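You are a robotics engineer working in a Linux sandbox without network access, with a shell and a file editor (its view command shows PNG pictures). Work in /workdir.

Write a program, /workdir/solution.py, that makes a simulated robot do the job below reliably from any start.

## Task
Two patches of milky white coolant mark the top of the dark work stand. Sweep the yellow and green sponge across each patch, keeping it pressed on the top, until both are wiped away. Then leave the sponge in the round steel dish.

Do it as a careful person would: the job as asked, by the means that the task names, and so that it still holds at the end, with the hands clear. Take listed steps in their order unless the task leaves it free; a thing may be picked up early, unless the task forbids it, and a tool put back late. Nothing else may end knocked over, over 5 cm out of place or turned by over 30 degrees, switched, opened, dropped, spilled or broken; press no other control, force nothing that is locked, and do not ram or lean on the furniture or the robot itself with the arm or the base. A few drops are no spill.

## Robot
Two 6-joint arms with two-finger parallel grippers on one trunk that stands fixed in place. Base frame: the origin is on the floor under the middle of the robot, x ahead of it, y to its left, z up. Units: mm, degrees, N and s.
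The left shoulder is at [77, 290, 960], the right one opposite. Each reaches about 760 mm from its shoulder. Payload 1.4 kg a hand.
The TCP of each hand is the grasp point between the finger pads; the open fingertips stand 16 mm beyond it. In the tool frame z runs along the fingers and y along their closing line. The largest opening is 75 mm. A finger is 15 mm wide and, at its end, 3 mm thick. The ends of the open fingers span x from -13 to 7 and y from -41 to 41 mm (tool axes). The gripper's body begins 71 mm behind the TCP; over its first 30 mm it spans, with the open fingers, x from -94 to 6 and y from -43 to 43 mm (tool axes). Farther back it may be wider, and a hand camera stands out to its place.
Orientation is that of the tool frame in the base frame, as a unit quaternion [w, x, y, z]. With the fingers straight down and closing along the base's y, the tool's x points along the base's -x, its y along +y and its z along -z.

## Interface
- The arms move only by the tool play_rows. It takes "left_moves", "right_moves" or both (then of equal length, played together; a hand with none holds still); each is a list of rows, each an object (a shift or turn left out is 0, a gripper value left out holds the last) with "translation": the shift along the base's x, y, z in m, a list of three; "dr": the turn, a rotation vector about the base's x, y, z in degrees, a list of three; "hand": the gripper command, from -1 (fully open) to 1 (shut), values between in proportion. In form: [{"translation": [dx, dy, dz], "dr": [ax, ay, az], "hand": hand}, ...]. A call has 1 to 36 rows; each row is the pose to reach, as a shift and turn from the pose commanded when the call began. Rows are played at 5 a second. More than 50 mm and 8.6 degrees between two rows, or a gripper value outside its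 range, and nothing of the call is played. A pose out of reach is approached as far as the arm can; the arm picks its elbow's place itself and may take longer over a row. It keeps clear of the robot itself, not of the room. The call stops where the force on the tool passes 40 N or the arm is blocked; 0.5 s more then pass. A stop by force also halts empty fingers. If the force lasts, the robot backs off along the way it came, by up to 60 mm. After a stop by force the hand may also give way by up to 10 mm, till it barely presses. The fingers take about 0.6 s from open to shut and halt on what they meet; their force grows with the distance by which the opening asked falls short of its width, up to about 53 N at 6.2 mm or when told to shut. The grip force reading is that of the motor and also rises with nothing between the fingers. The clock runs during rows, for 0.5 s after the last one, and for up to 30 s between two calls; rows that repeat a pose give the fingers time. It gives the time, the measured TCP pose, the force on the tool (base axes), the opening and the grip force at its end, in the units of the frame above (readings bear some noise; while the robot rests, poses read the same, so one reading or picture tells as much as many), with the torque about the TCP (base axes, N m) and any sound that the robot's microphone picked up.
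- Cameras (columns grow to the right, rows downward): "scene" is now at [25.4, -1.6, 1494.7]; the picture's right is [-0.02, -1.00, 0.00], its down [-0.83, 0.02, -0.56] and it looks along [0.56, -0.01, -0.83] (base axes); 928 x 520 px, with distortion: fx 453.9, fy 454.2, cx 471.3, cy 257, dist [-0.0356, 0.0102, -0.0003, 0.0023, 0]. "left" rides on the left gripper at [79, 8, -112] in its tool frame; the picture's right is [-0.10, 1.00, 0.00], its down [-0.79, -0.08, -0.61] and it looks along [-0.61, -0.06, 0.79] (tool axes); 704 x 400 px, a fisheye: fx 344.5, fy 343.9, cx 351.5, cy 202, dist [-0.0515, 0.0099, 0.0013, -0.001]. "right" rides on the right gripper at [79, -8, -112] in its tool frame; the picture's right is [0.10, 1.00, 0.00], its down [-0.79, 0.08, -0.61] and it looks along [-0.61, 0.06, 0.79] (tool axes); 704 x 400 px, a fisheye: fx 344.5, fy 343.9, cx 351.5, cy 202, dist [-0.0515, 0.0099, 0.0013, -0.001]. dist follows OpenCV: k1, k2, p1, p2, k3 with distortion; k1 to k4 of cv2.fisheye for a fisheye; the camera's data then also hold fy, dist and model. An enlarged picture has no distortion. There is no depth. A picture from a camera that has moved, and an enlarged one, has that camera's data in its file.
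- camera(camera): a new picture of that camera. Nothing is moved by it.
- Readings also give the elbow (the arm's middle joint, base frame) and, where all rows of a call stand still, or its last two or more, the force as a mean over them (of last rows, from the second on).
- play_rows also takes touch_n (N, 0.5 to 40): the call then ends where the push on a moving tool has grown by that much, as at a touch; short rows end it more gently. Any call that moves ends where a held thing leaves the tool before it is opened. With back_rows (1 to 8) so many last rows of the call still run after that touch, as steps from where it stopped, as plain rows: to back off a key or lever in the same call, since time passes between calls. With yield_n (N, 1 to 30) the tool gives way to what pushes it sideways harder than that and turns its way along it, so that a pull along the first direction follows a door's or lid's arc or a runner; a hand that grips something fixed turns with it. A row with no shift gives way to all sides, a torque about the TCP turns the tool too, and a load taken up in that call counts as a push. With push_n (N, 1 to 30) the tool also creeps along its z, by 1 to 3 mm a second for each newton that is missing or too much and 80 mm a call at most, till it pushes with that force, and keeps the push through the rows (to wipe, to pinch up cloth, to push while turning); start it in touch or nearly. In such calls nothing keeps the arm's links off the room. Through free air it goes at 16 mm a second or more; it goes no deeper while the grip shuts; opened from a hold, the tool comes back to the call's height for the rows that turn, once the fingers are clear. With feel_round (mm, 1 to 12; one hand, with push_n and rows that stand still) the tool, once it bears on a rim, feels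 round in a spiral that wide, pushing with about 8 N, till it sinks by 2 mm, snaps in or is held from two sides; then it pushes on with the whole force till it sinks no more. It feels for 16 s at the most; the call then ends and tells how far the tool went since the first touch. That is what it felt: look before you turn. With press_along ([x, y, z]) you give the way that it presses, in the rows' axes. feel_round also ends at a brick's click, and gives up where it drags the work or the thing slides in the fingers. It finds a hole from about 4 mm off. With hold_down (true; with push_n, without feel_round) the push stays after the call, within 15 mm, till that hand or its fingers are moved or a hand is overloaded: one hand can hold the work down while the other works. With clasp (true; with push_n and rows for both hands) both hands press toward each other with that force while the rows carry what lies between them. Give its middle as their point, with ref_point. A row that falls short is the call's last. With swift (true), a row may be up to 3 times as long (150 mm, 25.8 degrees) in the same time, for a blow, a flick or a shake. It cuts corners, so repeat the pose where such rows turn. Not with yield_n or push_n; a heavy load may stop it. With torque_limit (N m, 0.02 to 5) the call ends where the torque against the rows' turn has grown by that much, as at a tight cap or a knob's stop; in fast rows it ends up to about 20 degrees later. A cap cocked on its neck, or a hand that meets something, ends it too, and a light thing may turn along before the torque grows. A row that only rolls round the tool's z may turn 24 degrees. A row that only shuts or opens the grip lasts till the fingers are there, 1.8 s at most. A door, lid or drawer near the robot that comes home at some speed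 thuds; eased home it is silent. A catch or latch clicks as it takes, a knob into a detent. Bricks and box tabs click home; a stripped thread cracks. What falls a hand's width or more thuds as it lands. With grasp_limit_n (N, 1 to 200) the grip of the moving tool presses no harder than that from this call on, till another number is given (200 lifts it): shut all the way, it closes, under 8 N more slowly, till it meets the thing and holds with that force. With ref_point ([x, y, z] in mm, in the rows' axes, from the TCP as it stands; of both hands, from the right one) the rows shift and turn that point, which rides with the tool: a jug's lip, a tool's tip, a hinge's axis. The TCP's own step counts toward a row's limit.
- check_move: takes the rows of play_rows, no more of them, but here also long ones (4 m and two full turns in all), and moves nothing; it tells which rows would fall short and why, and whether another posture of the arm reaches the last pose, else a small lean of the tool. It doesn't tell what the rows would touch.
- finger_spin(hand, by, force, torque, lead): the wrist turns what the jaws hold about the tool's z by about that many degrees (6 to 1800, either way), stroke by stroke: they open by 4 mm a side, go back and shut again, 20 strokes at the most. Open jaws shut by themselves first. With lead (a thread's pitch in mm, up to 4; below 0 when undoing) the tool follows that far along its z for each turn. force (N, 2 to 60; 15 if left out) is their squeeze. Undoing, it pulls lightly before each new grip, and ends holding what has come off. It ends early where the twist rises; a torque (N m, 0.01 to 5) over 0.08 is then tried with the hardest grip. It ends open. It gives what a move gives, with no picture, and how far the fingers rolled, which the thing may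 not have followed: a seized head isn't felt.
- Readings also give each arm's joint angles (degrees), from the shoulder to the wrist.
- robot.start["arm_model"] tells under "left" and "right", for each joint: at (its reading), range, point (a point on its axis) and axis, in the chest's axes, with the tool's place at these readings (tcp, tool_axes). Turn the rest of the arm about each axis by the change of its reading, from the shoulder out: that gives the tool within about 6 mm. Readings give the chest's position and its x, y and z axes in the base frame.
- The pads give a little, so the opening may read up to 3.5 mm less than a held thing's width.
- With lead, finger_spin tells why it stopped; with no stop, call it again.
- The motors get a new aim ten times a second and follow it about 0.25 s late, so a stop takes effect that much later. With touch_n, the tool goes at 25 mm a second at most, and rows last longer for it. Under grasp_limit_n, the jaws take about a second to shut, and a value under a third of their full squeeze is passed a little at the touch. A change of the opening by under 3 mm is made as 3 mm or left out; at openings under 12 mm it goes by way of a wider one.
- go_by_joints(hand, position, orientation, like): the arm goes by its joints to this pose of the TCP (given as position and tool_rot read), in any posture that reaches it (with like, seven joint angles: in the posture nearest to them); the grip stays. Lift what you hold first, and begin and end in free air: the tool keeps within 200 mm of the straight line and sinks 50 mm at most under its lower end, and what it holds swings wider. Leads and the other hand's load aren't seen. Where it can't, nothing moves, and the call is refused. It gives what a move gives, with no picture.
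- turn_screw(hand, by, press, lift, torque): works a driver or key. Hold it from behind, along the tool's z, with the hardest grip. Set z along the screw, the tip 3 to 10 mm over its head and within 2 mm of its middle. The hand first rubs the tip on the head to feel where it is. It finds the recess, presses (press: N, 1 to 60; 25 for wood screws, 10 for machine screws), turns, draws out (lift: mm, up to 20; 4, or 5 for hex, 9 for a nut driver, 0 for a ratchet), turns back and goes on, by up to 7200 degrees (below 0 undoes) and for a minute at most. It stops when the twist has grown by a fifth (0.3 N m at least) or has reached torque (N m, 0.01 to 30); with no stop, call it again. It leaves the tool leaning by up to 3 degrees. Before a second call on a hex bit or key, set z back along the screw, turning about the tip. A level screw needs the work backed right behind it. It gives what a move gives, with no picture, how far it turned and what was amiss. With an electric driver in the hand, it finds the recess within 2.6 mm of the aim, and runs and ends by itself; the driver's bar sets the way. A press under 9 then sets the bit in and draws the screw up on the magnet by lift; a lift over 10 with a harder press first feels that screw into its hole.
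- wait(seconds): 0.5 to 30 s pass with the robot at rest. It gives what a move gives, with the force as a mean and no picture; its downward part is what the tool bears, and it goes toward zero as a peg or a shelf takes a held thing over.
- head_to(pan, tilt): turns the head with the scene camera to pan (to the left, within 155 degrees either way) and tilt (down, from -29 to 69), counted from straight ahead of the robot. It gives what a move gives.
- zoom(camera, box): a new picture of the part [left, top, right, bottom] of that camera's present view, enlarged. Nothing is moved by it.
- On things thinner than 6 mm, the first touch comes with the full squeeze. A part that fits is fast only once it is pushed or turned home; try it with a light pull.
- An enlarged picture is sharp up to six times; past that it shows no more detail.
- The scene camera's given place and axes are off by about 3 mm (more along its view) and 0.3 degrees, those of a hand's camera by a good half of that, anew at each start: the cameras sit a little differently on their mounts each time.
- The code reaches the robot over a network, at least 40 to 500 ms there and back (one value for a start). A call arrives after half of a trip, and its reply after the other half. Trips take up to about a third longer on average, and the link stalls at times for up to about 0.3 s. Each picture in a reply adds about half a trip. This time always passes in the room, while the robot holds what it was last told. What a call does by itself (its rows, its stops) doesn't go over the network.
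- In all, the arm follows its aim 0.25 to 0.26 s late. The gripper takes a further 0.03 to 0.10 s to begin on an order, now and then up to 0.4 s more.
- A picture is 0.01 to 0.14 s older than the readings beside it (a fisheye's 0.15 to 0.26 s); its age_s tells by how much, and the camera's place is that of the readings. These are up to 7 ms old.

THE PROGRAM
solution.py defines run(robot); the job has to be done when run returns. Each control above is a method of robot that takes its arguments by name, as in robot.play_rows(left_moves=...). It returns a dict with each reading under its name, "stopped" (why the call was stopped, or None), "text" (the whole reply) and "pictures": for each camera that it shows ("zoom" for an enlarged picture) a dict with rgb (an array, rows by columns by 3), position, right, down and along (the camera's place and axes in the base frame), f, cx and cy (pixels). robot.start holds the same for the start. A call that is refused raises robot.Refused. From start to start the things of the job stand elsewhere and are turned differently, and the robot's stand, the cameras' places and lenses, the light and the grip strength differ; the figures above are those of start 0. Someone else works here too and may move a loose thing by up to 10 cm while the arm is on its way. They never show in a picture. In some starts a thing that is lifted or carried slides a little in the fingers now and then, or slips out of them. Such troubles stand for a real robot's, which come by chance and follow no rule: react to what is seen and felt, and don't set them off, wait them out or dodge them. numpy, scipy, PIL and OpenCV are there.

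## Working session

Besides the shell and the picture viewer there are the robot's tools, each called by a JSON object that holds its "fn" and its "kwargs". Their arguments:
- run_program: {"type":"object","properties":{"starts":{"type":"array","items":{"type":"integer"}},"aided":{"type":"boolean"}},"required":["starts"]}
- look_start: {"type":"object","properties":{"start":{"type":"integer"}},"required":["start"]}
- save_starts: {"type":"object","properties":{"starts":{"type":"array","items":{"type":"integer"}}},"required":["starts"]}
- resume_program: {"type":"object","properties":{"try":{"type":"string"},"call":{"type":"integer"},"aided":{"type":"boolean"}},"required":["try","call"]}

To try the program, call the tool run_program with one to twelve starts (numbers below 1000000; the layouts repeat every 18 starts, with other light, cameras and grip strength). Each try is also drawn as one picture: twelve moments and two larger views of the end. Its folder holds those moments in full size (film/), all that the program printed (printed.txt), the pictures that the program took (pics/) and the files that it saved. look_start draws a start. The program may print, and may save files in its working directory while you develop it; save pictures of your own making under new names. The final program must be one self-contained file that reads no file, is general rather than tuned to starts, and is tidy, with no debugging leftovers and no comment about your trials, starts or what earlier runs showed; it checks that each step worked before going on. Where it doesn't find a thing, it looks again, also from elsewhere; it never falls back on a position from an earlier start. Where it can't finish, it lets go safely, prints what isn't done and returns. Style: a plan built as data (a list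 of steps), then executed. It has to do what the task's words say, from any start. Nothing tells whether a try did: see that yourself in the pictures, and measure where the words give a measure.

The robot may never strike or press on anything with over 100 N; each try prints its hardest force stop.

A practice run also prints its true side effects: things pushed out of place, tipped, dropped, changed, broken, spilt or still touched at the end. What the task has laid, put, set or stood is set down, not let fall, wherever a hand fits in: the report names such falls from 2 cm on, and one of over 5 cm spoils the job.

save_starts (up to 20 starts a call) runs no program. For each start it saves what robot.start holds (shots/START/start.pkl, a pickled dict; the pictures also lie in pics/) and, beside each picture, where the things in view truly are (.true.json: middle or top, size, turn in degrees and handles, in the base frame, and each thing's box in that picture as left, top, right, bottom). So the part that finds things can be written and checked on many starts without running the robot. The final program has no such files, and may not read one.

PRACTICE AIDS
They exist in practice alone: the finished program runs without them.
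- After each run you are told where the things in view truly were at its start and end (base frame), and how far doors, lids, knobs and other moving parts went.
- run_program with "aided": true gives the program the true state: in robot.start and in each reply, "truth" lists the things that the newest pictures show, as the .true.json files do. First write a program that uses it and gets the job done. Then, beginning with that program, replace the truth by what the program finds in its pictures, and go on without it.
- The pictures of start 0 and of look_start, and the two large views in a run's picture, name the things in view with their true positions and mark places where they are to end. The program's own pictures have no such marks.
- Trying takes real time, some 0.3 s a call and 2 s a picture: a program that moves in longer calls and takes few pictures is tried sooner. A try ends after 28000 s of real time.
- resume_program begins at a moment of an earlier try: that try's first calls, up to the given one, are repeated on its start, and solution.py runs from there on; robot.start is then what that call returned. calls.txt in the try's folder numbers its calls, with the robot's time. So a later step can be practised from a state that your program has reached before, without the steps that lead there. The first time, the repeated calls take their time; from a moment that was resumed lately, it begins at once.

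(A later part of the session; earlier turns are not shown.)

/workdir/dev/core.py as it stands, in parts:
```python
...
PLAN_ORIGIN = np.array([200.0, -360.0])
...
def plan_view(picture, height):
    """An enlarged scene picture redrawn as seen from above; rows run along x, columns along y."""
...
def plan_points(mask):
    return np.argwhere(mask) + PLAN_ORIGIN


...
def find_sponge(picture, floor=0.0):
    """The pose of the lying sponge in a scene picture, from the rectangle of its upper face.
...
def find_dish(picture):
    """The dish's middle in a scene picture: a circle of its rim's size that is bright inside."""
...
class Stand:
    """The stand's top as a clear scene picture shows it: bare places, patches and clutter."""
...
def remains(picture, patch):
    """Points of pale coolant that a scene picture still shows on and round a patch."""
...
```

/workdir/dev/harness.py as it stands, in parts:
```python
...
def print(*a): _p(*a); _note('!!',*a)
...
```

```bash
cd /workdir && cat dev/final_tops.py; python3 dev/final_tops.py '027_*'; ls runs/027_start82 runs/027_start82/pics | head -150; sed -n 344,480p solution.py
```

```text
# the last scene zoom of each run, both patch places, plain and high-pass; works from pics/ alone
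import sys,glob,json; sys.path.insert(0,'dev')
from core import *
def load(f):
    j=json.load(open(f[:-4]+'.json')); p={k:(np.array(v) if isinstance(v,list) else v) for k,v in j.items()}
    p['rgb']=cv2.imread(f)[...,::-1]; return p
rows=[]
for d in sorted(sum([glob.glob('runs/'+a) for a in sys.argv[1:]],[])):
    z=sorted(glob.glob(d+'/pics/*_zoom.png')); p,q=load(z[0]),load(z[-1])
    S=Stand(p,find_dish(p),find_sponge(p)); P=sorted(S.patches,key=lambda m:m.any(0).argmax()); tiles=[]
    for m in P:
        c=np.argwhere(m).mean(0).astype(int); cut=lambda pic:plan_view(pic,0)[c[0]-50:c[0]+50,c[1]-50:c[1]+50]
        v=cut(q); hp=np.clip(128+(cv2.GaussianBlur(v,(0,0),1)-cv2.GaussianBlur(v,(0,0),6))*6,0,255)
        tiles+=[cut(p),hp]
    t=np.hstack(tiles).astype(np.uint8)[...,::-1].copy(); cv2.putText(t,d[5:].replace('_start',':'),(2,11),0,0.4,(0,0,255),1); rows.append(np.pad(t,((0,4),(0,8),(0,0))))
while len(rows)%3: rows.append(np.zeros_like(rows[0]))
cv2.imwrite('view/a.jpg',np.vstack([np.hstack(rows[i:i+3]) for i in range(0,len(rows),3)]),[1,92])
runs/027_start82:
calls.txt
film
film.png
pics
printed.txt
solution.py

runs/027_start82/pics:
000_left.json
000_left.png
000_right.json
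000_right.png
000_scene.json
000_scene.png
005_scene.json
005_scene.png
006_zoom.json
006_zoom.png
007_zoom.json
007_zoom.png
011_right.json
011_right.png
033_zoom.json
033_zoom.png
036_right.json
036_right.png
041_right.json
041_right.png
043_right.json
043_right.png
046_right.json
046_right.png
054_right.json
054_right.png
059_right.json
059_right.png
063_right.json
063_right.png
066_right.json
066_right.png
067_zoom.json
067_zoom.png
070_right.json
070_right.png
080_zoom.json
080_zoom.png
098_right.json
098_right.png
099_zoom.json
099_zoom.png
101_right.json
101_right.png
115_zoom.json
115_zoom.png
135_right.json
135_right.png
139_right.json
139_right.png
140_zoom.json
140_zoom.png
141_zoom.json
141_zoom.png
143_right.json
143_right.png
156_zoom.json
156_zoom.png
172_right.json
172_right.png
174_right.json
174_right.png
175_zoom.json
175_zoom.png
176_zoom.json
176_zoom.png
178_right.json
178_right.png
192_zoom.json
192_zoom.png
207_right.json
207_right.png
210_right.json
210_right.png
211_zoom.json
211_zoom.png
213_right.json
213_right.png
222_right.json
222_right.png
246_zoom.json
246_zoom.png
249_right.json
249_right.png
270_zoom.json
270_zoom.png
273_right.json
273_right.png
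275_right.json
275_right.png
279_right.json
279_right.png
287_right.json
287_right.png
291_right.json
291_right.png
294_right.json
294_right.png
297_right.json
297_right.png
298_zoom.json
298_zoom.png
300_right.json
300_right.png
313_zoom.json
313_zoom.png
327_right.json
327_right.png
331_right.json
331_right.png
332_zoom.json
332_zoom.png
333_zoom.json
333_zoom.png
335_right.json
335_right.png
347_zoom.json
347_zoom.png
361_right.json
361_right.png
365_right.json
365_right.png
366_zoom.json
366_zoom.png
367_zoom.json
367_zoom.png
369_right.json
369_right.png
381_zoom.json
381_zoom.png
395_right.json
395_right.png
398_right.json
398_right.png
399_zoom.json
399_zoom.png
401_right.json
401_right.png
409_right.json
409_right.png
431_zoom.json
    def _heights(self, picture, covered):
        """How tall a thing at each place could be and still fit into the covered pixels."""
        eye = picture["position"]
        foot = (eye[:2] - PLAN_ORIGIN)[::-1]
        heights = np.zeros(PLAN_SHAPE, np.float32)
        standing = covered & (self.inset > 4)
        for height in range(10, TALLEST + 1, 10):
            heights[standing] = height
            scale = (eye[2] - TOP) / (eye[2] - TOP - height)
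            standing &= cv2.warpAffine(grown(covered, 2).astype(np.uint8),
                                       np.c_[scale * np.eye(2), (1 - scale) * foot],
                                       PLAN_SHAPE[::-1], borderValue=1,
                                       flags=cv2.INTER_NEAREST | cv2.WARP_INVERSE_MAP) > 0
        return heights


def remains(picture, patch):
    """Points of pale coolant that a scene picture still shows on and round a patch."""
    view = plan_view(picture, 0).mean(2)
    edges = np.hypot(*gradient(view)) > 6
    lift = cv2.GaussianBlur(view, (0, 0), 1.0)
    lift -= cv2.morphologyEx(lift, cv2.MORPH_OPEN, np.ones((71, 71), np.uint8))
    area = grown(patch, 10)
    level = np.percentile(lift[grown(patch, 20) & ~area], 50)
    pale = grown(edges, 2) & area & (lift > level + 20)
    return plan_points(sum(blobs(pale, 8), np.zeros(PLAN_SHAPE)))


def fit_sponge(picture, guess, leeway):
    """The sponge's pose that explains its green outline in a hand picture, or None if none does.
    The guess is taken to be right within the leeway."""
    zone = SPONGE_FACE + np.sign(SPONGE_FACE) * [leeway, leeway, 0]
    zone, core = (convex_mask(fisheye_pixels(picture, transform(guess, points)),
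                              picture["rgb"].shape[:2]) for points in (zone, 0.8 * SPONGE_FACE))
    green = grown(grown(sponge_green(picture["rgb"]) & zone, -3), 3)
    parts = [part for part in blobs(green, 1200) if (part & core).any()]
    if not parts:
        return None
    outline = cv2.fisheye.undistortPoints(hull_points(sum(parts)).astype(float),
                                          intrinsics(picture), np.array(picture["dist"], float))
    seen = (outline[:, 0] @ DIRECTIONS.T).max(0)

    def pose_of(x):
        return make_pose(x[:3], turn([x[3], x[4], 0]) @ turn(UP * x[5]))

    def misfit(x):
        drawn = (sight_lines(picture, transform(pose_of(x), SPONGE_FACE)) @ DIRECTIONS.T).max(0)
        return np.r_[picture["f"] * (drawn - seen), 0.3 * x[3:5]]

    fit = least_squares(misfit, np.r_[guess[:3, 3], 0, 0, heading(guess)], loss="soft_l1")
    fit = least_squares(misfit, fit.x, loss="cauchy")
    good = np.percentile(np.abs(fit.fun), 70) < 2.0 and np.hypot(*fit.x[3:5]) < 14
    return pose_of(fit.x) if good else None


def find_jaws(picture, expected):
    """How many columns from the expected pixel the nearly shut jaws end, against the green face."""
    left, top = np.rint(expected).astype(int) - [36, 12]
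    window = greenness(picture["rgb"])[top:top + 36, left:left + 73]
    tips = []
    for finger in blobs(grown(grown(window < 0.4 * np.percentile(window[:10], 20), -1), 1), 60):
        rows, columns = np.nonzero(finger)
        if finger[-1].any() and not finger[0].any():
            tips.append((left + columns[rows < rows.min() + 8].mean(), rows.min()))
    if len(tips) != 2 or np.abs(np.subtract(*tips) * [0.25, 1]).max() > 6:
        return None
    return (tips[0][0] + tips[1][0]) / 2 - expected[0]


def find_sponge_end(picture, jaws):
    """The row of a hand picture in which the green face ends that runs out from the jaws."""
    column, row = np.rint(jaws).astype(int)
    green = sponge_green(picture["rgb"])[:row, column - 20:column + 20].mean(1) > 0.4
    runs = blobs(grown(grown(green[:, None], 3), -3), 25)
    return int(max(runs, key=np.sum).argmax()) if runs else None


# ------------------------------------------------------------------------------------ moving

class Link:
    """The robot, with its latest readings."""

    def __init__(self, robot):
        self.robot, self.now = robot, robot.start

    def call(self, control, **arguments):
        try:
            reply = getattr(self.robot, control)(**arguments)
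        except self.robot.Refused as refusal:
            raise Trouble(f"{control} was refused: {refusal}") from refusal
        if "left_position" in reply:
            self.now = reply
        return reply

    def picture(self, camera):
        return self.call("camera", camera=camera)["pictures"][camera]


class Hand:
    """One arm. Its joints are soft, so `aim` is the commanded pose and `pose` the measured one."""

    def __init__(self, link, side):
        self.link, self.side = link, side
        self.model = Kinematics(link.now, side)
        self.outward = 1 if side == "left" else -1
        self.aim = self.pose
        self.camera_error = None

    def reading(self, name):
        return self.link.now[f"{self.side}_{name}"]

    @property
    def pose(self):
        w, x, y, z = self.reading("tool_rot")
        return make_pose(self.reading("position"), Rotation.from_quat([x, y, z, w]).as_matrix())

    @property
    def support(self):
        """The upward force on the tool."""
        return self.reading("contact_force")[2]

    @property
    def squeezing(self):
        return self.reading("grip_force") > 2.5 and 15 < self.reading("finger_gap") < 60

    def holds(self):
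        """Whether the sponge is between the jaws; a grip that has gone slack is renewed first."""
        if not self.squeezing:
            self.grip(PINCH)
        return self.squeezing

    def picture(self):
        picture = self.link.picture(self.side)
        error = (self.camera_error or 0.0) * camera_axes(picture)[:, 0]
        return dict(picture, position=picture["position"] - error)

    def pixel_of(self, picture, point):
```

View /workdir/runs/027_start82/film.png

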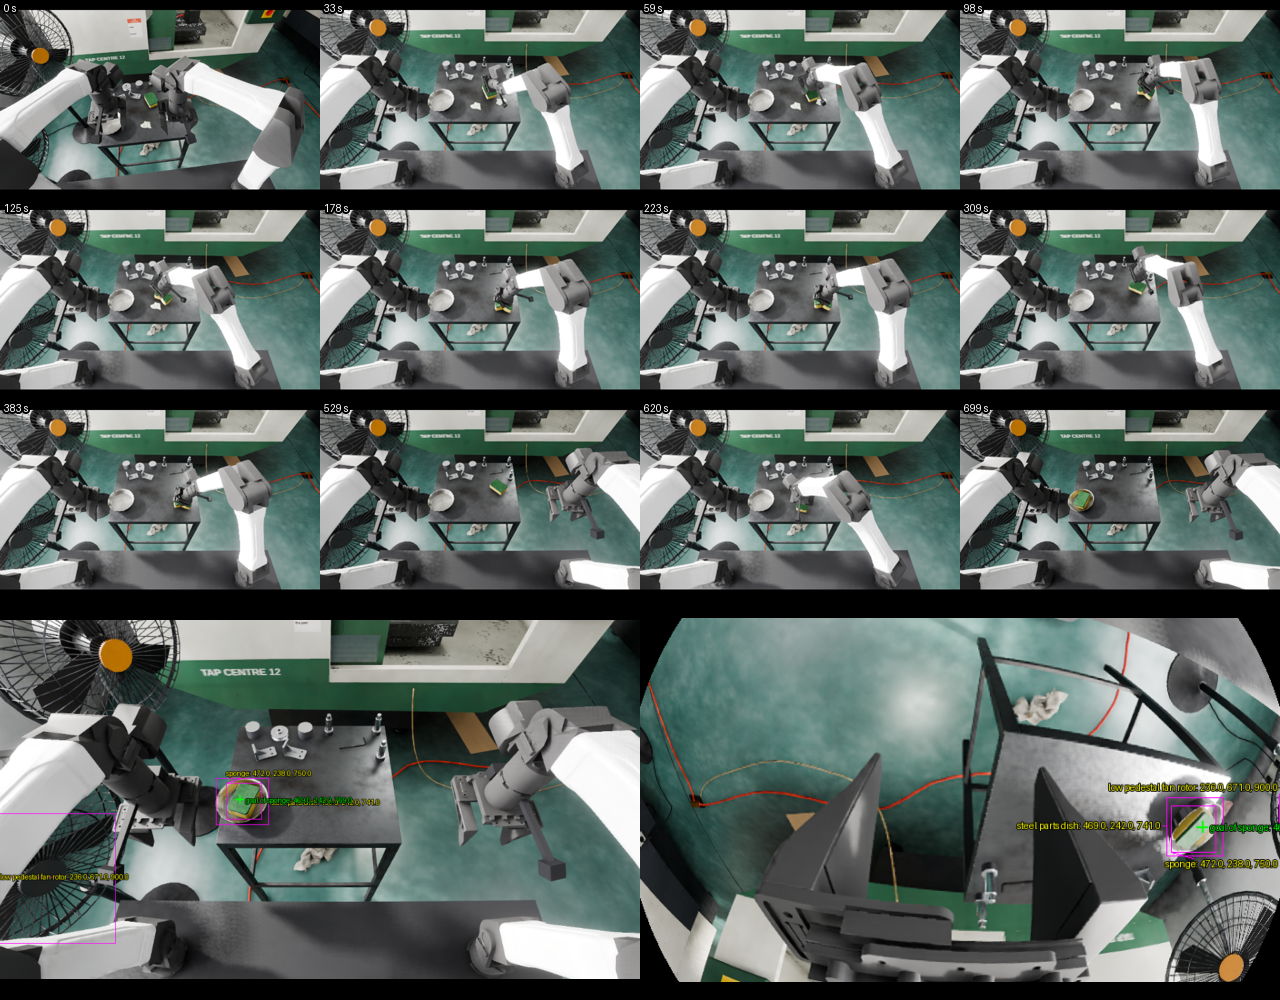

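```bash
cd /workdir && cp view/a.jpg view/a27.jpg && cat > dev/remains82.py <<'EOF'
import sys,glob,json; sys.path.insert(0,'dev')
from core import *
def load(f):
    j=json.load(open(f[:-4]+'.json')); p={k:(np.array(v) if isinstance(v,list) else v) for k,v in j.items()}
    p['rgb']=cv2.imread(f)[...,::-1]; return p
d='runs/027_start82'
z=sorted(glob.glob(d+'/pics/*_zoom.png')); p=load(z[0])
S=Stand(p,find_dish(p),find_sponge(p)); P=sorted(S.patches,key=lambda m:m.any(0).argmax())
print([ (plan_points(m).mean(0), m.sum()) for m in P])
pts=plan_points(sum(P)); lo=(pts.min(0)-50-PLAN_ORIGIN).astype(int); hi=(pts.max(0)+50-PLAN_ORIGIN).astype(int)
tiles=[]
for f in z:
    q=load(f)
    print(f[-12:], q['f'], [len(remains(q,m)) for m in P])
    if q['f']>p['f']*1.1 or f==z[0] or f==z[-1]:
        v=np.clip(plan_view(q,0),0,255).astype(np.uint8).copy()
        v2=v.copy()
        for m in P:
            r=remains(q,m)
            for x,y in (r-PLAN_ORIGIN).astype(int): v2[x,y]=(255,0,0)
        t=np.vstack([v[lo[0]:hi[0],lo[1]:hi[1]],v2[lo[0]:hi[0],lo[1]:hi[1]]])[...,::-1].copy()
        cv2.putText(t,f[-12:-9],(2,11),0,0.4,(0,255,255),1); tiles.append(t)
while len(tiles)%4: tiles.append(np.zeros_like(tiles[0]))
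im=np.vstack([np.hstack(tiles[i:i+4]) for i in range(0,len(tiles),4)]); print(im.shape)
cv2.imwrite('view/b.jpg',im,[1,92])
EOF
python3 dev/remains82.py
```

```text
[(array([ 487.55577532, -112.12420886]), np.int64(2528)), (array([456.03993546,  38.7587737 ]), np.int64(2479))]
006_zoom.png 887.4 [853, 1021]
007_zoom.png 887.4 [847, 1043]
033_zoom.png 887.4 [949, 1003]
067_zoom.png 1306.2 [604, 1082]
080_zoom.png 1298.6 [305, 1010]
099_zoom.png 1298.6 [100, 1007]
115_zoom.png 1298.6 [883, 1065]
140_zoom.png 2273.3 [50, 0]
141_zoom.png 1298.6 [0, 0]
156_zoom.png 1298.6 [0, 0]
175_zoom.png 2273.3 [55, 0]
176_zoom.png 1298.6 [0, 0]
192_zoom.png 1298.6 [0, 0]
211_zoom.png 2273.3 [66, 0]
246_zoom.png 887.4 [0, 0]
270_zoom.png 887.4 [590, 0]
298_zoom.png 1306.2 [0, 0]
313_zoom.png 1298.6 [0, 0]
332_zoom.png 2273.3 [17, 0]
333_zoom.png 1298.6 [0, 0]
347_zoom.png 1298.6 [0, 0]
366_zoom.png 2273.3 [10, 0]
367_zoom.png 1298.6 [0, 0]
381_zoom.png 1298.6 [0, 0]
399_zoom.png 2273.3 [16, 0]
431_zoom.png 887.4 [0, 0]
458_zoom.png 1306.2 [0, 0]
473_zoom.png 1298.6 [0, 0]
490_zoom.png 2273.3 [0, 0]
527_zoom.png 887.4 [0, 629]
562_zoom.png 1306.2 [0, 0]
588_zoom.png 887.4 [0, 0]
(2506, 1284, 3)
```

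View /workdir/view/a.jpg

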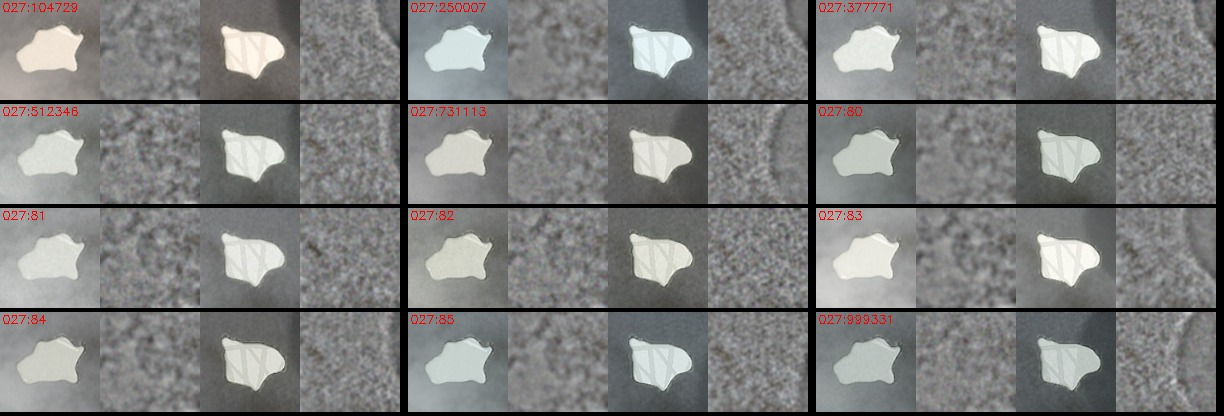

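```bash
cd /workdir && cat > dev/remains82b.py <<'EOF'
import sys,glob,json; sys.path.insert(0,'dev')
from core import *
def load(f):
    j=json.load(open(f[:-4]+'.json')); p={k:(np.array(v) if isinstance(v,list) else v) for k,v in j.items()}
    p['rgb']=cv2.imread(f)[...,::-1]; return p
d='runs/027_start82'
z=sorted(glob.glob(d+'/pics/*_zoom.png')); p=load(z[0])
S=Stand(p,find_dish(p),find_sponge(p)); P=sorted(S.patches,key=lambda m:m.any(0).argmax())
pts=plan_points(P[0]); lo=(pts.min(0)-30-PLAN_ORIGIN).astype(int); hi=(pts.max(0)+30-PLAN_ORIGIN).astype(int)
tiles=[]
for n in ['006','140','211','332','399','490']:
    q=load(d+'/pics/'+n+'_zoom.png')
    v=np.clip(plan_view(q,0),0,255).astype(np.uint8).copy(); v2=v.copy()
    for x,y in (remains(q,P[0])-PLAN_ORIGIN).astype(int): v2[x,y]=(255,0,0)
    t=np.vstack([v[lo[0]:hi[0],lo[1]:hi[1]],v2[lo[0]:hi[0],lo[1]:hi[1]]])[...,::-1].copy()
    t=cv2.resize(t,None,fx=1.7,fy=1.7,interpolation=cv2.INTER_CUBIC)
    cv2.putText(t,n,(2,14),0,0.5,(0,255,255),1); tiles.append(t)
im=np.hstack(tiles); print(im.shape)
cv2.imwrite('view/b.png',im)
EOF
python3 dev/remains82b.py; grep -n "" runs/027_start83/calls.txt | sed -n 95,150p | cut -c1-200
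```

```text
(371, 1296, 3)
95:95 128.6 s play_rows
96:96 128.7 s camera
97:97 130.0 s play_rows
98:98 131.2 s play_rows
99:99 132.4 s play_rows
100:100 133.6 s play_rows
101:101 134.8 s play_rows
102:102 136.0 s play_rows
103:103 137.2 s play_rows
104:104 138.2 s play_rows
105:105 139.2 s play_rows
106:106 140.3 s play_rows
107:107 141.6 s play_rows
108:108 142.6 s play_rows
109:109 143.8 s play_rows
110:110 143.9 s camera
111:111 145.0 s play_rows
112:112 146.0 s play_rows
113:113 147.2 s play_rows
114:114 148.4 s play_rows
115:115 149.6 s play_rows
116:116 150.8 s play_rows
117:117 152.6 s play_rows
118:118 152.7 s camera
119:119 153.8 s play_rows
120:120 154.8 s play_rows
121:121 155.8 s play_rows
122:122 156.8 s play_rows
123:123 157.8 s play_rows
124:124 158.8 s play_rows
125:125 159.8 s play_rows
126:126 160.9 s play_rows
127:127 161.9 s play_rows
128:128 162.9 s play_rows
129:129 163.9 s play_rows
130:130 164.9 s play_rows
131:131 165.9 s play_rows
132:132 166.9 s play_rows
133:133 167.9 s play_rows
134:134 169.1 s play_rows
135:135 170.9 s play_rows
136:136 172.7 s play_rows
137:137 174.0 s play_rows
138:138 178.4 s play_rows
139:139 178.5 s zoom
140:140 183.2 s play_rows
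141:141 184.7 s play_rows
142:142 184.8 s camera
143:143 186.0 s play_rows
144:144 186.9 s play_rows
145:145 187.8 s play_rows
146:146 187.8 s camera
147:147 188.9 s play_rows
148:148 189.9 s play_rows
149:149 190.0 s camera
150:150 191.1 s play_rows
```

View /workdir/view/b.png

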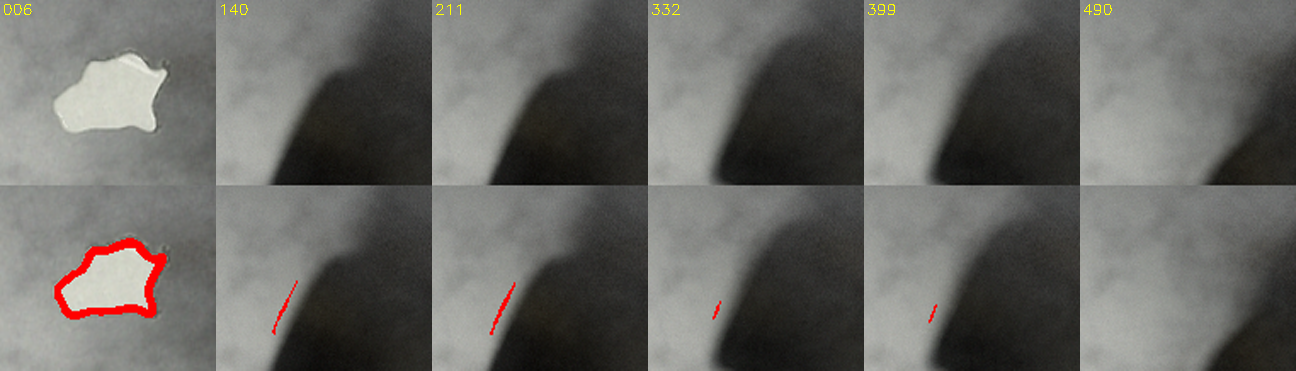

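View /workdir/runs/027_start82/pics/140_zoom.png

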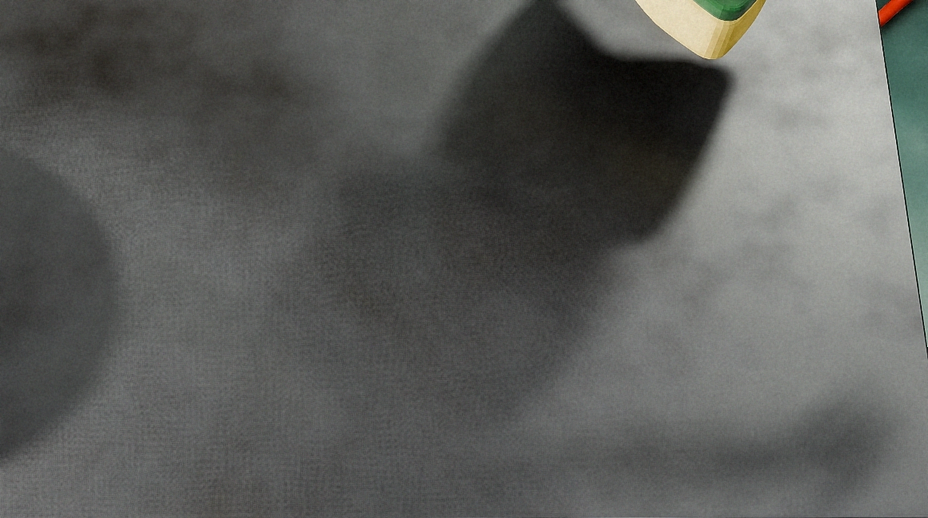

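```bash
cd /workdir && cmp solution.py dev/core.py; sed -n 480,872p solution.py
```

```text
    def pixel_of(self, picture, point):
        """Where a point of the tool frame lies in this hand's picture."""
        return fisheye_pixels(picture, transform(self.pose, np.array([point], float)))[0]

    def calibrate_camera(self):
        """Over the sponge, learns from the shut fingers how far the camera sits to one side."""
        self.grip(SHUT)
        picture = self.picture()
        miss = find_jaws(picture, self.pixel_of(picture, FINGERTIP))
        if miss is not None:
            reach = np.linalg.norm(transform(self.pose, FINGERTIP[None]) - picture["position"])
            self.camera_error = miss * reach / picture["f"]
        self.grip(OPEN)

    def play(self, poses, grip=None):
        """Runs through the poses and returns why the robot stopped early, or None."""
        for first in range(0, len(poses), 36):
            part = poses[first:first + 36]
            rows = [{"translation": ((pose[:3, 3] - self.aim[:3, 3]) / 1000).tolist(),
                     "dr": turn_between(self.aim, pose).tolist()} for pose in part]
            if grip is not None:
                rows = [dict(row, hand=grip) for row in rows]
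            stopped = self.link.call("play_rows", **{f"{self.side}_moves": rows})["stopped"]
            self.aim = self.pose if stopped else part[-1]
            if stopped:
                return stopped
        return None

    def way_to(self, goal, step):
        """Poses up to a goal. They lie closer together as the elbow straightens, because there
        the hand strays from its readings when it is hurried."""
        way = [self.aim] + path_between(self.aim, goal, step)
        bends = np.maximum(self.model.solve(way)[0], LEAST_BEND)
        changes = np.abs(np.diff(6.5 / np.sin(np.radians(bends) / 2)))
        return [pose for a, b, change in zip(way, way[1:], changes)
                for pose in path_between(a, b, step + 1, change)]

    def move(self, goal, step=25, rest=0):
        """Moves the aim to the goal. A sponge that yields in the jaws is reported as lost, so
        such a stop counts only if the squeeze has gone too."""
        for _ in range(4):
            stopped = self.play(self.way_to(goal, step) + [goal] * rest)
            if not (stopped and "left the tool" in stopped and self.holds()):
                break
        if stopped:
            raise Trouble(f"the {self.side} arm {stopped}")
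        if np.linalg.norm(self.pose[:3, 3] - goal[:3, 3]) > 90:
            self.aim = self.pose
            raise Trouble(f"the {self.side} arm fell short of its goal")

    def relax(self):
        """Takes the sideways strain out of the joints, lest the hand spring when it is freed."""
        strain = (self.aim - self.pose)[:3, 3] * [1, 1, 0]
        if np.linalg.norm(strain) > 15:
            self.move(shifted(self.aim, -strain), 13)

    def lack(self, goal):
        """What the measured position lacks to a goal, along the goal's tool axes."""
        return (goal - self.pose)[:3, 3] @ goal[:3, :3]

    def settle(self, goal, within, tries=6):
        """Shifts the aim until the measured pose is at the goal, within so much along each axis."""
        for _ in range(tries):
            twist = turn_between(self.pose, goal)
            if (np.abs(self.lack(goal)) < within).all() and np.linalg.norm(twist) < 2:
                return
            self.move(make_pose((self.aim + goal - self.pose)[:3, 3],
                                turn(twist) @ self.aim[:3, :3]), 12)

    def creep(self, goal, axes):
        """Goes along the third axis to the goal in short steps, each only while the jaws are
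        centred on the second: over a longer way the joints' friction would lead them astray."""
        for _ in range(40):
            ahead, across, onward = (goal - self.pose)[:3, 3] @ axes
            if onward < 1.5:
                return
            step = [0.6 * ahead * (abs(ahead) > 4), 0.7 * across, onward * (abs(across) < 1.5)]
            self.move(shifted(self.aim, axes @ np.clip(step, -4, 4)), rest=1)
        raise Trouble(f"the {self.side} hand does not get past the sponge's sides")

    def lower(self, level, force, deepest):
        """Lowers the tool near a level until it bears with that force or is so far below it;
        returns the force reading in free air."""
        self.move(shifted(self.aim, -UP * 2), rest=2)
        unloaded = self.support
        for _ in range(20):
            self.move(shifted(self.aim, -UP * 3), rest=2)
            depth = level - self.pose[2, 3]
            if depth > deepest or (self.support - unloaded > force and depth > -7):
                break
        return unloaded

    def grip(self, command):
        """Sets the jaws. The yielding sponge can end such a call early, so it is repeated."""
        for _ in range(4):
            if not self.play([self.aim] * 5, grip=command):
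                return

    def rise(self, height):
        """Takes the TCP up to a height over the top, drawing in if the arm is nearly stretched."""
        here = self.pose
        lift = TOP + height - here[2, 3]
        if lift <= 0:
            return
        axes = turn(UP * self.model.bearing(here[:2, 3]))
        goals = [shifted(here, axes @ [-drawn, 0, lift]) for drawn in range(0, 91, 15)]
        self.move(goals[int(np.minimum(self.model.solve(goals)[0], EASY_BEND).argmax())])

    def park(self, aside=0):
        """Takes the empty hand up and out of the scene camera's view of the stand."""
        goal = make_pose([240, self.outward * (285 + aside), 1000], pointing_down(0, 5))
        if np.linalg.norm(self.pose[:3, 3] - goal[:3, 3]) > 30:
            self.rise(TALLEST + 50)
            self.move(goal, 35)


# How the sponge is held: the tool's pose in the sponge's frame; the shift and the tilt by which
# the arm's readings differ from the scene; and the row where the sponge ends in the hand's picture.
Hold = namedtuple("Hold", "hand grasp shift tilt end")


def grasp_leaning(pitch):
    """The tool's pose, in the sponge's frame, with the jaws across the middle of its width."""
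    rotation = pointing_down(0, pitch)
    pads = rotation @ [0, 0, FINGERTIP[2] - 10]
    height = TIP_HEIGHT - SPONGE_HEIGHT / 2 - (rotation @ FINGERTIP)[2]
    return make_pose([3 - pads[0], 0, height], rotation)


# A leaning hand reaches farther; the best compromise comes first.
GRASPS = [grasp_leaning(pitch) for pitch in (25, 20, 30, 15)]


# ----------------------------------------------------------------------------------- the job

class Job:
    """What is known about the stand, and the actions that the plan's steps are made of."""

    def __init__(self, robot):
        self.link = Link(robot)
        self.hands = [Hand(self.link, side) for side in ("left", "right")]
        self.head = None
        self.scene = None
        self.stand = self.dish = self.sponge = self.hold = None
        self.patches = []
        self.unwiped = {}

    # Looking.

    def aim_head(self, pan=0, tilt=58):
        if self.head != (pan, tilt):
            self.link.call("head_to", pan=pan, tilt=tilt)
            self.head, self.scene = (pan, tilt), self.link.picture("scene")

    def look(self, low=PLAN_ORIGIN + 20, high=PLAN_ORIGIN + PLAN_SHAPE - 20):
        """An enlarged scene picture of the top between two corners."""
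        corners = [(x, y, TOP) for x in (low[0], high[0]) for y in (low[1], high[1])]
        pixels = (sight_lines(self.scene, np.array(corners)) * self.scene["f"]
                  + [self.scene["cx"], self.scene["cy"]])
        pixels = np.clip(pixels, 0, self.scene["rgb"].shape[1::-1])
        box = [int(value) for value in (*pixels.min(0), *pixels.max(0))]
        return self.link.call("zoom", camera="scene", box=box)["pictures"]["zoom"]

    def survey(self):
        """With the empty hands aside, finds the dish, the sponge, the patches and the clutter."""
        missing = None
        for pan, tilt, aside in ((0, 58, 0), (12, 52, 0), (-12, 64, 35), (0, 46, 35)):
            for hand in self.hands:
                hand.park(aside)
            self.aim_head(pan, tilt)
            picture = self.look()
            dish, sponge = find_dish(picture), find_sponge(picture)
            if dish is None or sponge is None:
                missing = "the dish" if dish is None else "the sponge"
                continue
            self.dish, self.sponge = dish, sponge
            raised = find_sponge(picture, DISH_FLOOR)
            if raised is not None and np.linalg.norm(raised[:2, 3] - dish) < DISH_RADIUS / 2:
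                self.sponge = raised
            self.stand = Stand(picture, dish, self.sponge, self.patches)
            if len(self.stand.patches) < 2:
                missing = "a patch"
            elif plan_lookup(self.stand.inset, self.sponge[:3, 3]) == 0:
                missing = "the sponge"
            else:
                self.patches = sorted(self.stand.patches, key=lambda patch: patch.any(0).argmax())
                return
        raise Trouble(f"{missing} was not found from any view")

    def dish_has_moved(self):
        """Looks for the dish anew round where it was, and notes where it is."""
        dish = find_dish(self.look(self.dish - 200, self.dish + 200))
        if dish is None or np.linalg.norm(dish - self.dish) > 125:
            return False
        moved = np.linalg.norm(dish - self.dish) > 6
        self.dish = dish
        return moved

    # Judging poses.

    def obstacles(self, margin, with_dish=True):
        """The heights of the things on the top, widened by a margin."""
        heights = self.stand.clutter.copy()
        if with_dish:
            middle = np.rint(self.dish - PLAN_ORIGIN).astype(int)[::-1].tolist()
            disc = cv2.circle(np.zeros_like(heights), middle, int(DISH_RADIUS), DISH_HEIGHT, -1)
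            heights = np.maximum(heights, disc)
        return cv2.dilate(heights, cv2.getStructuringElement(cv2.MORPH_ELLIPSE,
                                                             (2 * margin + 1,) * 2))

    @staticmethod
    def clear(poses, points, heights):
        """For each pose, whether points that ride with it stay above the obstacles."""
        placed = transform(np.asarray(poses), points)
        below = plan_lookup(heights, placed)
        return ((below == 0) | (placed[..., 2] - TOP > below + 8)).all(-1)

    def bends(self, hand, tools, heights):
        """For each row of tool poses, the straightest that the elbow gets; 0 if one of the poses
        is out of reach or makes the gripper touch something."""
        tools = np.asarray(tools)
        fine = self.clear(tools, GRIPPER, heights).all(1)
        bends = np.zeros(tools.shape[:2])
        if fine.any():
            bends[fine] = hand.model.solve(tools[fine].reshape(-1, 4, 4))[0].reshape(fine.sum(), -1)
        return bends.min(1)

    def easiest(self, hand, tools, heights):
        """The index of the first row of tool poses that is easily reached, else of the one that
        stretches the arm least; None if none is reached."""
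        bends = np.minimum(self.bends(hand, tools, heights), EASY_BEND)
        return int(bends.argmax()) if bends.max() > LEAST_BEND else None

    def best_grasp(self, hand, places):
        """The first grasp that easily works on the sponge at any of the places, and the sponge's
        poses for which it does, each turned away from the shoulder if possible; or None."""
        heights, narrow, poses = self.obstacles(10), self.obstacles(4), []
        for place in places:
            away = np.cos(np.radians(heading(place) - hand.model.bearing(place[:2, 3]))) > 0
            poses += [place @ make_pose(np.zeros(3), turn(UP * half))
                      for half in ((0, 180) if away else (180, 0))]
        for grasp in GRASPS if poses else ():
            tools = np.array(poses)[:, None] @ [grasp, backed_off(grasp, HOVER)]
            fine = ((self.bends(hand, tools, heights) >= EASY_BEND)
                    & self.clear(tools[:, 0], OPEN_FINGERS, narrow))
            if fine.any():
                return grasp, np.array(poses)[fine]
        return None

    def tool_for(self, sponge):
        """The tool pose, as the arm reads it, that brings the held sponge to a pose."""
        hold = self.hold
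        return make_pose(sponge[:3, 3] + hold.shift, hold.tilt @ sponge[:3, :3]) @ hold.grasp

    def held_pose(self):
        """Where the held sponge is in the scene."""
        pose = self.hold.hand.pose @ np.linalg.inv(self.hold.grasp)
        return make_pose(pose[:3, 3] - self.hold.shift, self.hold.tilt.T @ pose[:3, :3])

    def reaches(self, target):
        """Whether the sponge, as it is held, can easily be worked with all round a point."""
        model = self.hold.hand.model
        above = lying_at(target, model.bearing(target), DISH_HEIGHT)
        return model.solve([self.tool_for(above @ make_pose([25, 0, 0]))])[0][0] >= EASY_BEND

    def free_places(self):
        """Poses in which the held sponge can be set down well on the top, clear of everything."""
        grid = np.zeros(PLAN_SHAPE, bool)
        grid[::20, ::20] = True
        spots = plan_points(grid & (self.stand.inset > 75))
        for points in self.unwiped.values():
            spots = spots[np.linalg.norm(spots - points.mean(0), axis=1) > 80]
        places = np.reshape([lying_at(xy, yaw) for yaw in range(-90, 91, 15) for xy in spots],
                            (-1, 4, 4))
        places = places[self.clear(places, SPONGE_SOLE, self.obstacles(22))]
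        tools = np.reshape([self.tool_for(shifted(place, UP * up))
                            for place in places for up in (0, 40)], (-1, 2, 4, 4))
        places = places[self.bends(self.hold.hand, tools, self.obstacles(15)) >= EASY_BEND]
        if not len(places):
            raise Trouble("there is no free place for the sponge")
        return places

    def efforts(self, places):
        """How far each place is from the held sponge, a degree of turn counting as a millimetre."""
        here = self.held_pose()
        return np.array([np.linalg.norm((place - here)[:2, 3]) + abs(heading(place) - heading(here))
                         for place in places])

    # Handling the sponge.

    @staticmethod
    def approach(hand, tool):
        """Brings the empty hand over the clutter and down to a pose near the sponge."""
        hand.move(shifted(tool, turn(UP * hand.model.bearing(tool[:2, 3])) @ [-40, 0, 70]), 35)
        hand.move(tool)

    @staticmethod
    def sight(hand, expected, leeway):
        """The sponge's pose by the hand's camera; it has to lie about as expected."""
        sponge = fit_sponge(hand.picture(), expected, leeway + 8)
        if (sponge is None or np.linalg.norm((sponge - expected)[:3, 3]) > leeway
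                or abs(heading(np.linalg.inv(expected) @ sponge)) > 15):
            raise Trouble("the sponge does not lie as it was seen")
        return sponge

    def line_up(self, hand, sponge, grasp):
        """Lowers the open jaws round the sponge by the hand's camera; returns the sponge's pose."""
        sponge = self.sight(hand, sponge, 32)
        hand.settle(backed_off(sponge @ grasp, POISED), (4, 3, 3))
        if hand.camera_error is None:
            hand.calibrate_camera()
        for distance in (CENTRED, ENTERED, 0):
            sponge = self.sight(hand, sponge, 12)
            goal = backed_off(sponge @ grasp, distance)
            hand.creep(goal, goal[:3, :3])
        return self.sight(hand, sponge, 12)

    @staticmethod
    def sponge_end(hand):
        """Where the held sponge ends in the hand's picture."""
        if hand.holds():
            picture = hand.picture()
            end = find_sponge_end(picture, hand.pixel_of(picture, (12, 0, 0)))
            if end is not None:
                return end
        raise Trouble("the sponge is not between the jaws")

    def pick_up(self, hand):
        """Takes the sponge from where the last survey saw it; False if the jaws do not reach it."""
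        found = self.best_grasp(hand, [self.sponge])
        if found is None:
            return False
        grasp, (planned, *_) = found
        self.approach(hand, backed_off(planned @ grasp, HOVER))
        sponge = self.line_up(hand, planned, grasp)
        hand.grip(PINCH)
        self.hold = Hold(hand, np.linalg.inv(sponge) @ hand.pose, (sponge - planned)[:3, 3],
                         sponge[:3, :3] @ turn(-UP * heading(sponge)), self.sponge_end(hand))
        self.lift(25)
        self.check_hold()
        return True

    def plan_draw(self, hand):
        """A tool pose with the fingertips on the sponge's face, and the shift that takes the
        sponge well inside the reach of the jaws; None if there is no way."""
        bearing = hand.model.bearing(self.sponge[:2, 3])
        tools = []
        for swing, along, pitch in product((0, 25, -25, 45, -45), (8, -8), range(20, 51, 5)):
            lean = pointing_down(bearing + swing, pitch)
            touch = self.sponge[:3, 3] + turn(UP * bearing) @ [along, 0, SPONGE_HEIGHT / 2]
            tools.append(make_pose(touch - lean @ FINGERTIP, lean))
        best = self.easiest(hand, [(tool, shifted(tool, UP * 28)) for tool in tools],
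                            self.obstacles(10))
        if best is None:
            return None
        heights = self.obstacles(4)
        for distance, veer in product(range(25, 226, 25), (0, -25, 25, -50, 50, -90, 90)):
            way = turn(UP * (bearing + veer)) @ [-1, 0, 0]
            shifts = [way * gone for gone in np.linspace(20, distance + 30, 8)]
            places = [shifted(self.sponge, shift) for shift in shifts]
            if (self.clear(places, SPONGE_SOLE, heights).all()
                    and self.clear([shifted(tools[best], shift) for shift in shifts], GRIPPER,
                                   heights).all()
                    and plan_lookup(self.stand.inset, places[-1][:3, 3]) > 70
                    and self.best_grasp(hand, [shifted(self.sponge, way * distance)])):
                return tools[best], shifts[-1]
        return None

    def draw_nearer(self, hand):
        """Presses the fingertips on the sponge and slides it to where the jaws can take it;
        False if there is no way to do so."""
        found = self.plan_draw(hand)
        if found is None:
            return False
        tool, shift = found
        self.approach(hand, shifted(tool, UP * 28))
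        tool = shifted(tool, (self.sight(hand, self.sponge, 32) - self.sponge)[:3, 3])
        hand.grip(PINCH)
        hand.settle(shifted(tool, UP * 11), (4, 4, 4))
        hand.lower(tool[2, 3], force=3.0, deepest=4)
        hand.move(shifted(hand.aim, shift), 8, rest=1)
        hand.move(shifted(hand.aim, UP * 50), 10)
        hand.grip(OPEN)
        return True

    def check_hold(self):
        """Makes sure that the sponge still sits in the jaws as it did."""
        before, end = self.hold.end, self.sponge_end(self.hold.hand)
        if abs(end - before) > 20:
            self.hold = self.hold._replace(end=end)
            raise Trouble("the sponge has shifted in the jaws")

    def lift(self, height):
```

View /workdir/runs/027_start83/film.png

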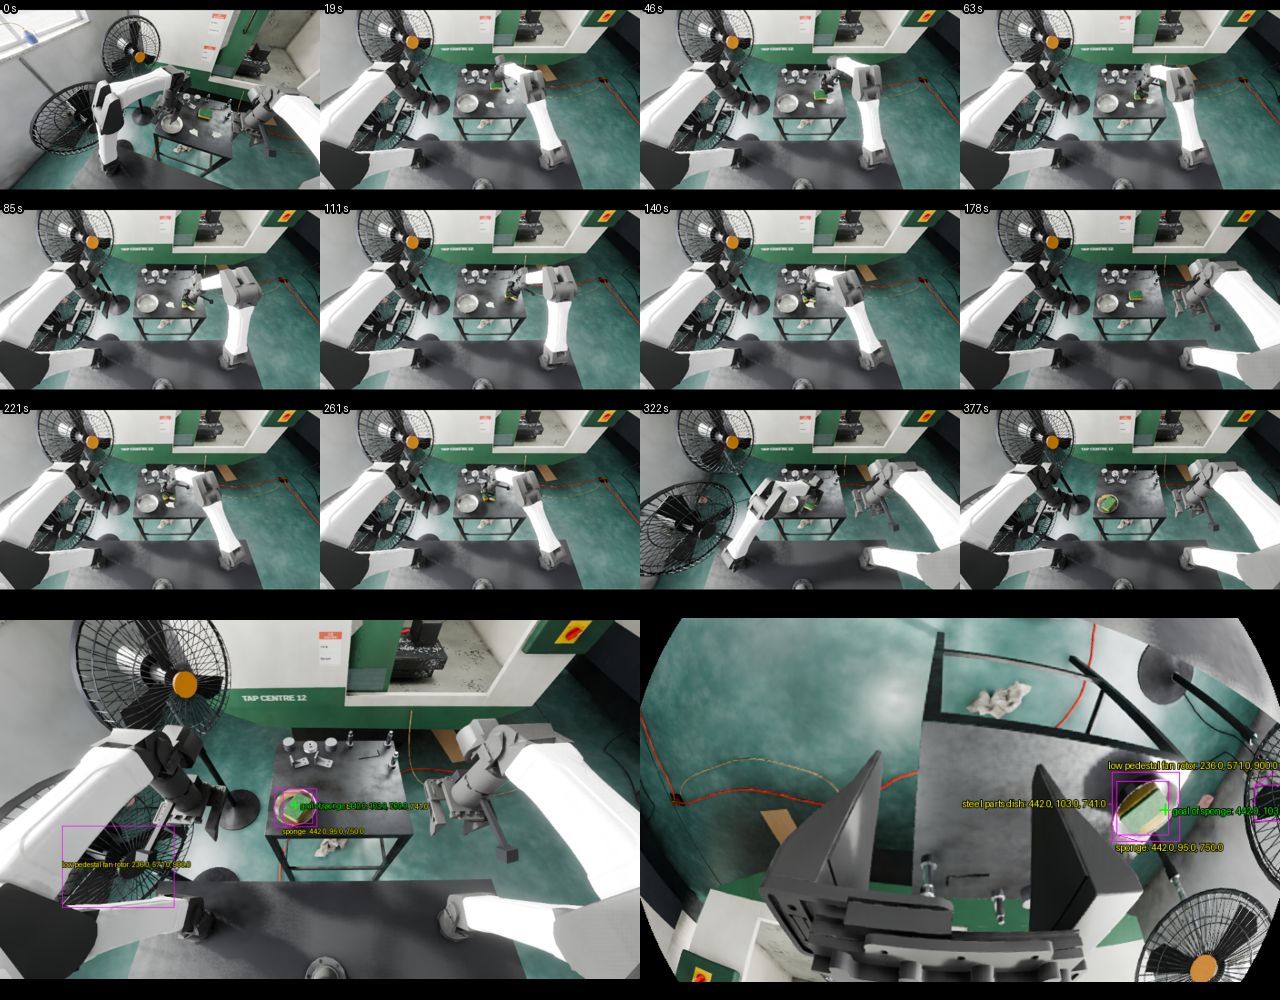

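```bash
cd /workdir && ls dev; ls runs/027_start83/pics | grep png | tr '\n' ' '; echo; cut -c1-200 runs/027_start83/calls.txt | sed -n 1,96p | tr '\n' ';'
```

```text
base.py
core.py
core_v1.py
core_v2.py
core_v3.py
core_v4.py
core_v5.py
e1.py
e2.py
e3.py
ed.py
ev.sh
exp_strokes.py
fault.py
final_tops.py
harness.py
kin.py
masks.py
mont.py
pics.py
reach.py
rem.pkl
remains82.py
remains82b.py
surveys.pkl
t1.py
t10.py
t11.py
t12.py
t13.py
t14.py
t15.py
t16.py
t17.py
t18.py
t19.py
t2.py
t20.py
t21.py
t21b.py
t21c.py
t22.py
t23.py
t24.py
t25.py
t26.py
t27.py
t28.py
t29.py
t3.py
t30.py
t31.py
t32.py
t33.py
t34.py
t35.py
t4.py
t5.py
t6.py
t7.py
t8.py
t9.py
tr.sh
vis0.py
why.sh
zooms.pkl
000_left.png 000_right.png 000_scene.png 005_scene.png 006_zoom.png 007_zoom.png 011_right.png 033_zoom.png 037_right.png 041_right.png 044_right.png 048_right.png 058_right.png 068_right.png 072_right.png 075_right.png 076_zoom.png 079_right.png 090_zoom.png 113_right.png 114_zoom.png 116_right.png 132_right.png 141_right.png 165_zoom.png 168_right.png 172_right.png 176_right.png 187_right.png 192_right.png 195_right.png 199_right.png 200_zoom.png 202_right.png 216_zoom.png 233_right.png 236_right.png 237_zoom.png 239_right.png 249_right.png 272_zoom.png 275_left.png 279_left.png 281_left.png 286_left.png 295_left.png 301_left.png 304_left.png 308_left.png 311_left.png 314_zoom.png 323_left.png 343_zoom.png 
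1 4.8 s play_rows;2 6.0 s play_rows;3 7.3 s head_to;4 7.4 s camera;5 7.6 s zoom;6 8.1 s zoom;7 11.9 s play_rows;8 13.5 s play_rows;9 13.6 s camera;10 15.5 s play_rows;11 16.5 s play_rows;12 17.7 s play_rows;13 18.9 s play_rows;14 20.1 s play_rows;15 21.3 s play_rows;16 22.5 s play_rows;17 23.8 s play_rows;18 25.0 s play_rows;19 26.2 s play_rows;20 27.4 s play_rows;21 28.6 s play_rows;22 32.2 s play_rows;23 34.0 s play_rows;24 35.8 s play_rows;25 37.0 s play_rows;26 39.8 s play_rows;27 39.9 s zoom;28 44.6 s play_rows;29 46.0 s play_rows;30 46.1 s camera;31 47.4 s play_rows;32 48.2 s play_rows;33 50.2 s play_rows;34 50.3 s camera;35 52.4 s play_rows;36 52.5 s camera;37 53.5 s play_rows;38 54.5 s play_rows;39 55.5 s play_rows;40 55.6 s camera;41 56.8 s play_rows;42 57.8 s play_rows;43 58.8 s play_rows;44 59.8 s play_rows;45 60.8 s play_rows;46 61.8 s play_rows;47 62.8 s play_rows;48 62.9 s camera;49 64.0 s play_rows;50 65.0 s play_rows;51 66.0 s play_rows;52 67.0 s play_rows;53 68.0 s play_rows;54 69.0 s play_rows;55 70.0 s play_rows;56 71.0 s play_rows;57 71.1 s camera;58 73.1 s play_rows;59 74.7 s play_rows;60 74.8 s camera;61 76.0 s play_rows;62 77.0 s play_rows;63 77.1 s camera;64 77.2 s zoom;65 79.6 s play_rows;66 79.7 s camera;67 80.8 s play_rows;68 81.9 s play_rows;69 83.1 s play_rows;70 84.3 s play_rows;71 85.5 s play_rows;72 86.7 s play_rows;73 88.1 s play_rows;74 89.3 s play_rows;75 90.5 s play_rows;76 90.6 s zoom;77 93.1 s play_rows;78 95.5 s play_rows;79 97.1 s play_rows;80 100.1 s play_rows;81 102.1 s play_rows;82 104.9 s play_rows;83 107.6 s play_rows;84 109.4 s play_rows;85 111.1 s play_rows;86 113.9 s play_rows;87 116.2 s play_rows;88 118.4 s play_rows;89 121.4 s play_rows;90 122.8 s play_rows;91 124.6 s play_rows;92 125.6 s play_rows;93 125.7 s camera;94 125.8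 s zoom;95 128.6 s play_rows;96 128.7 s camera;
```

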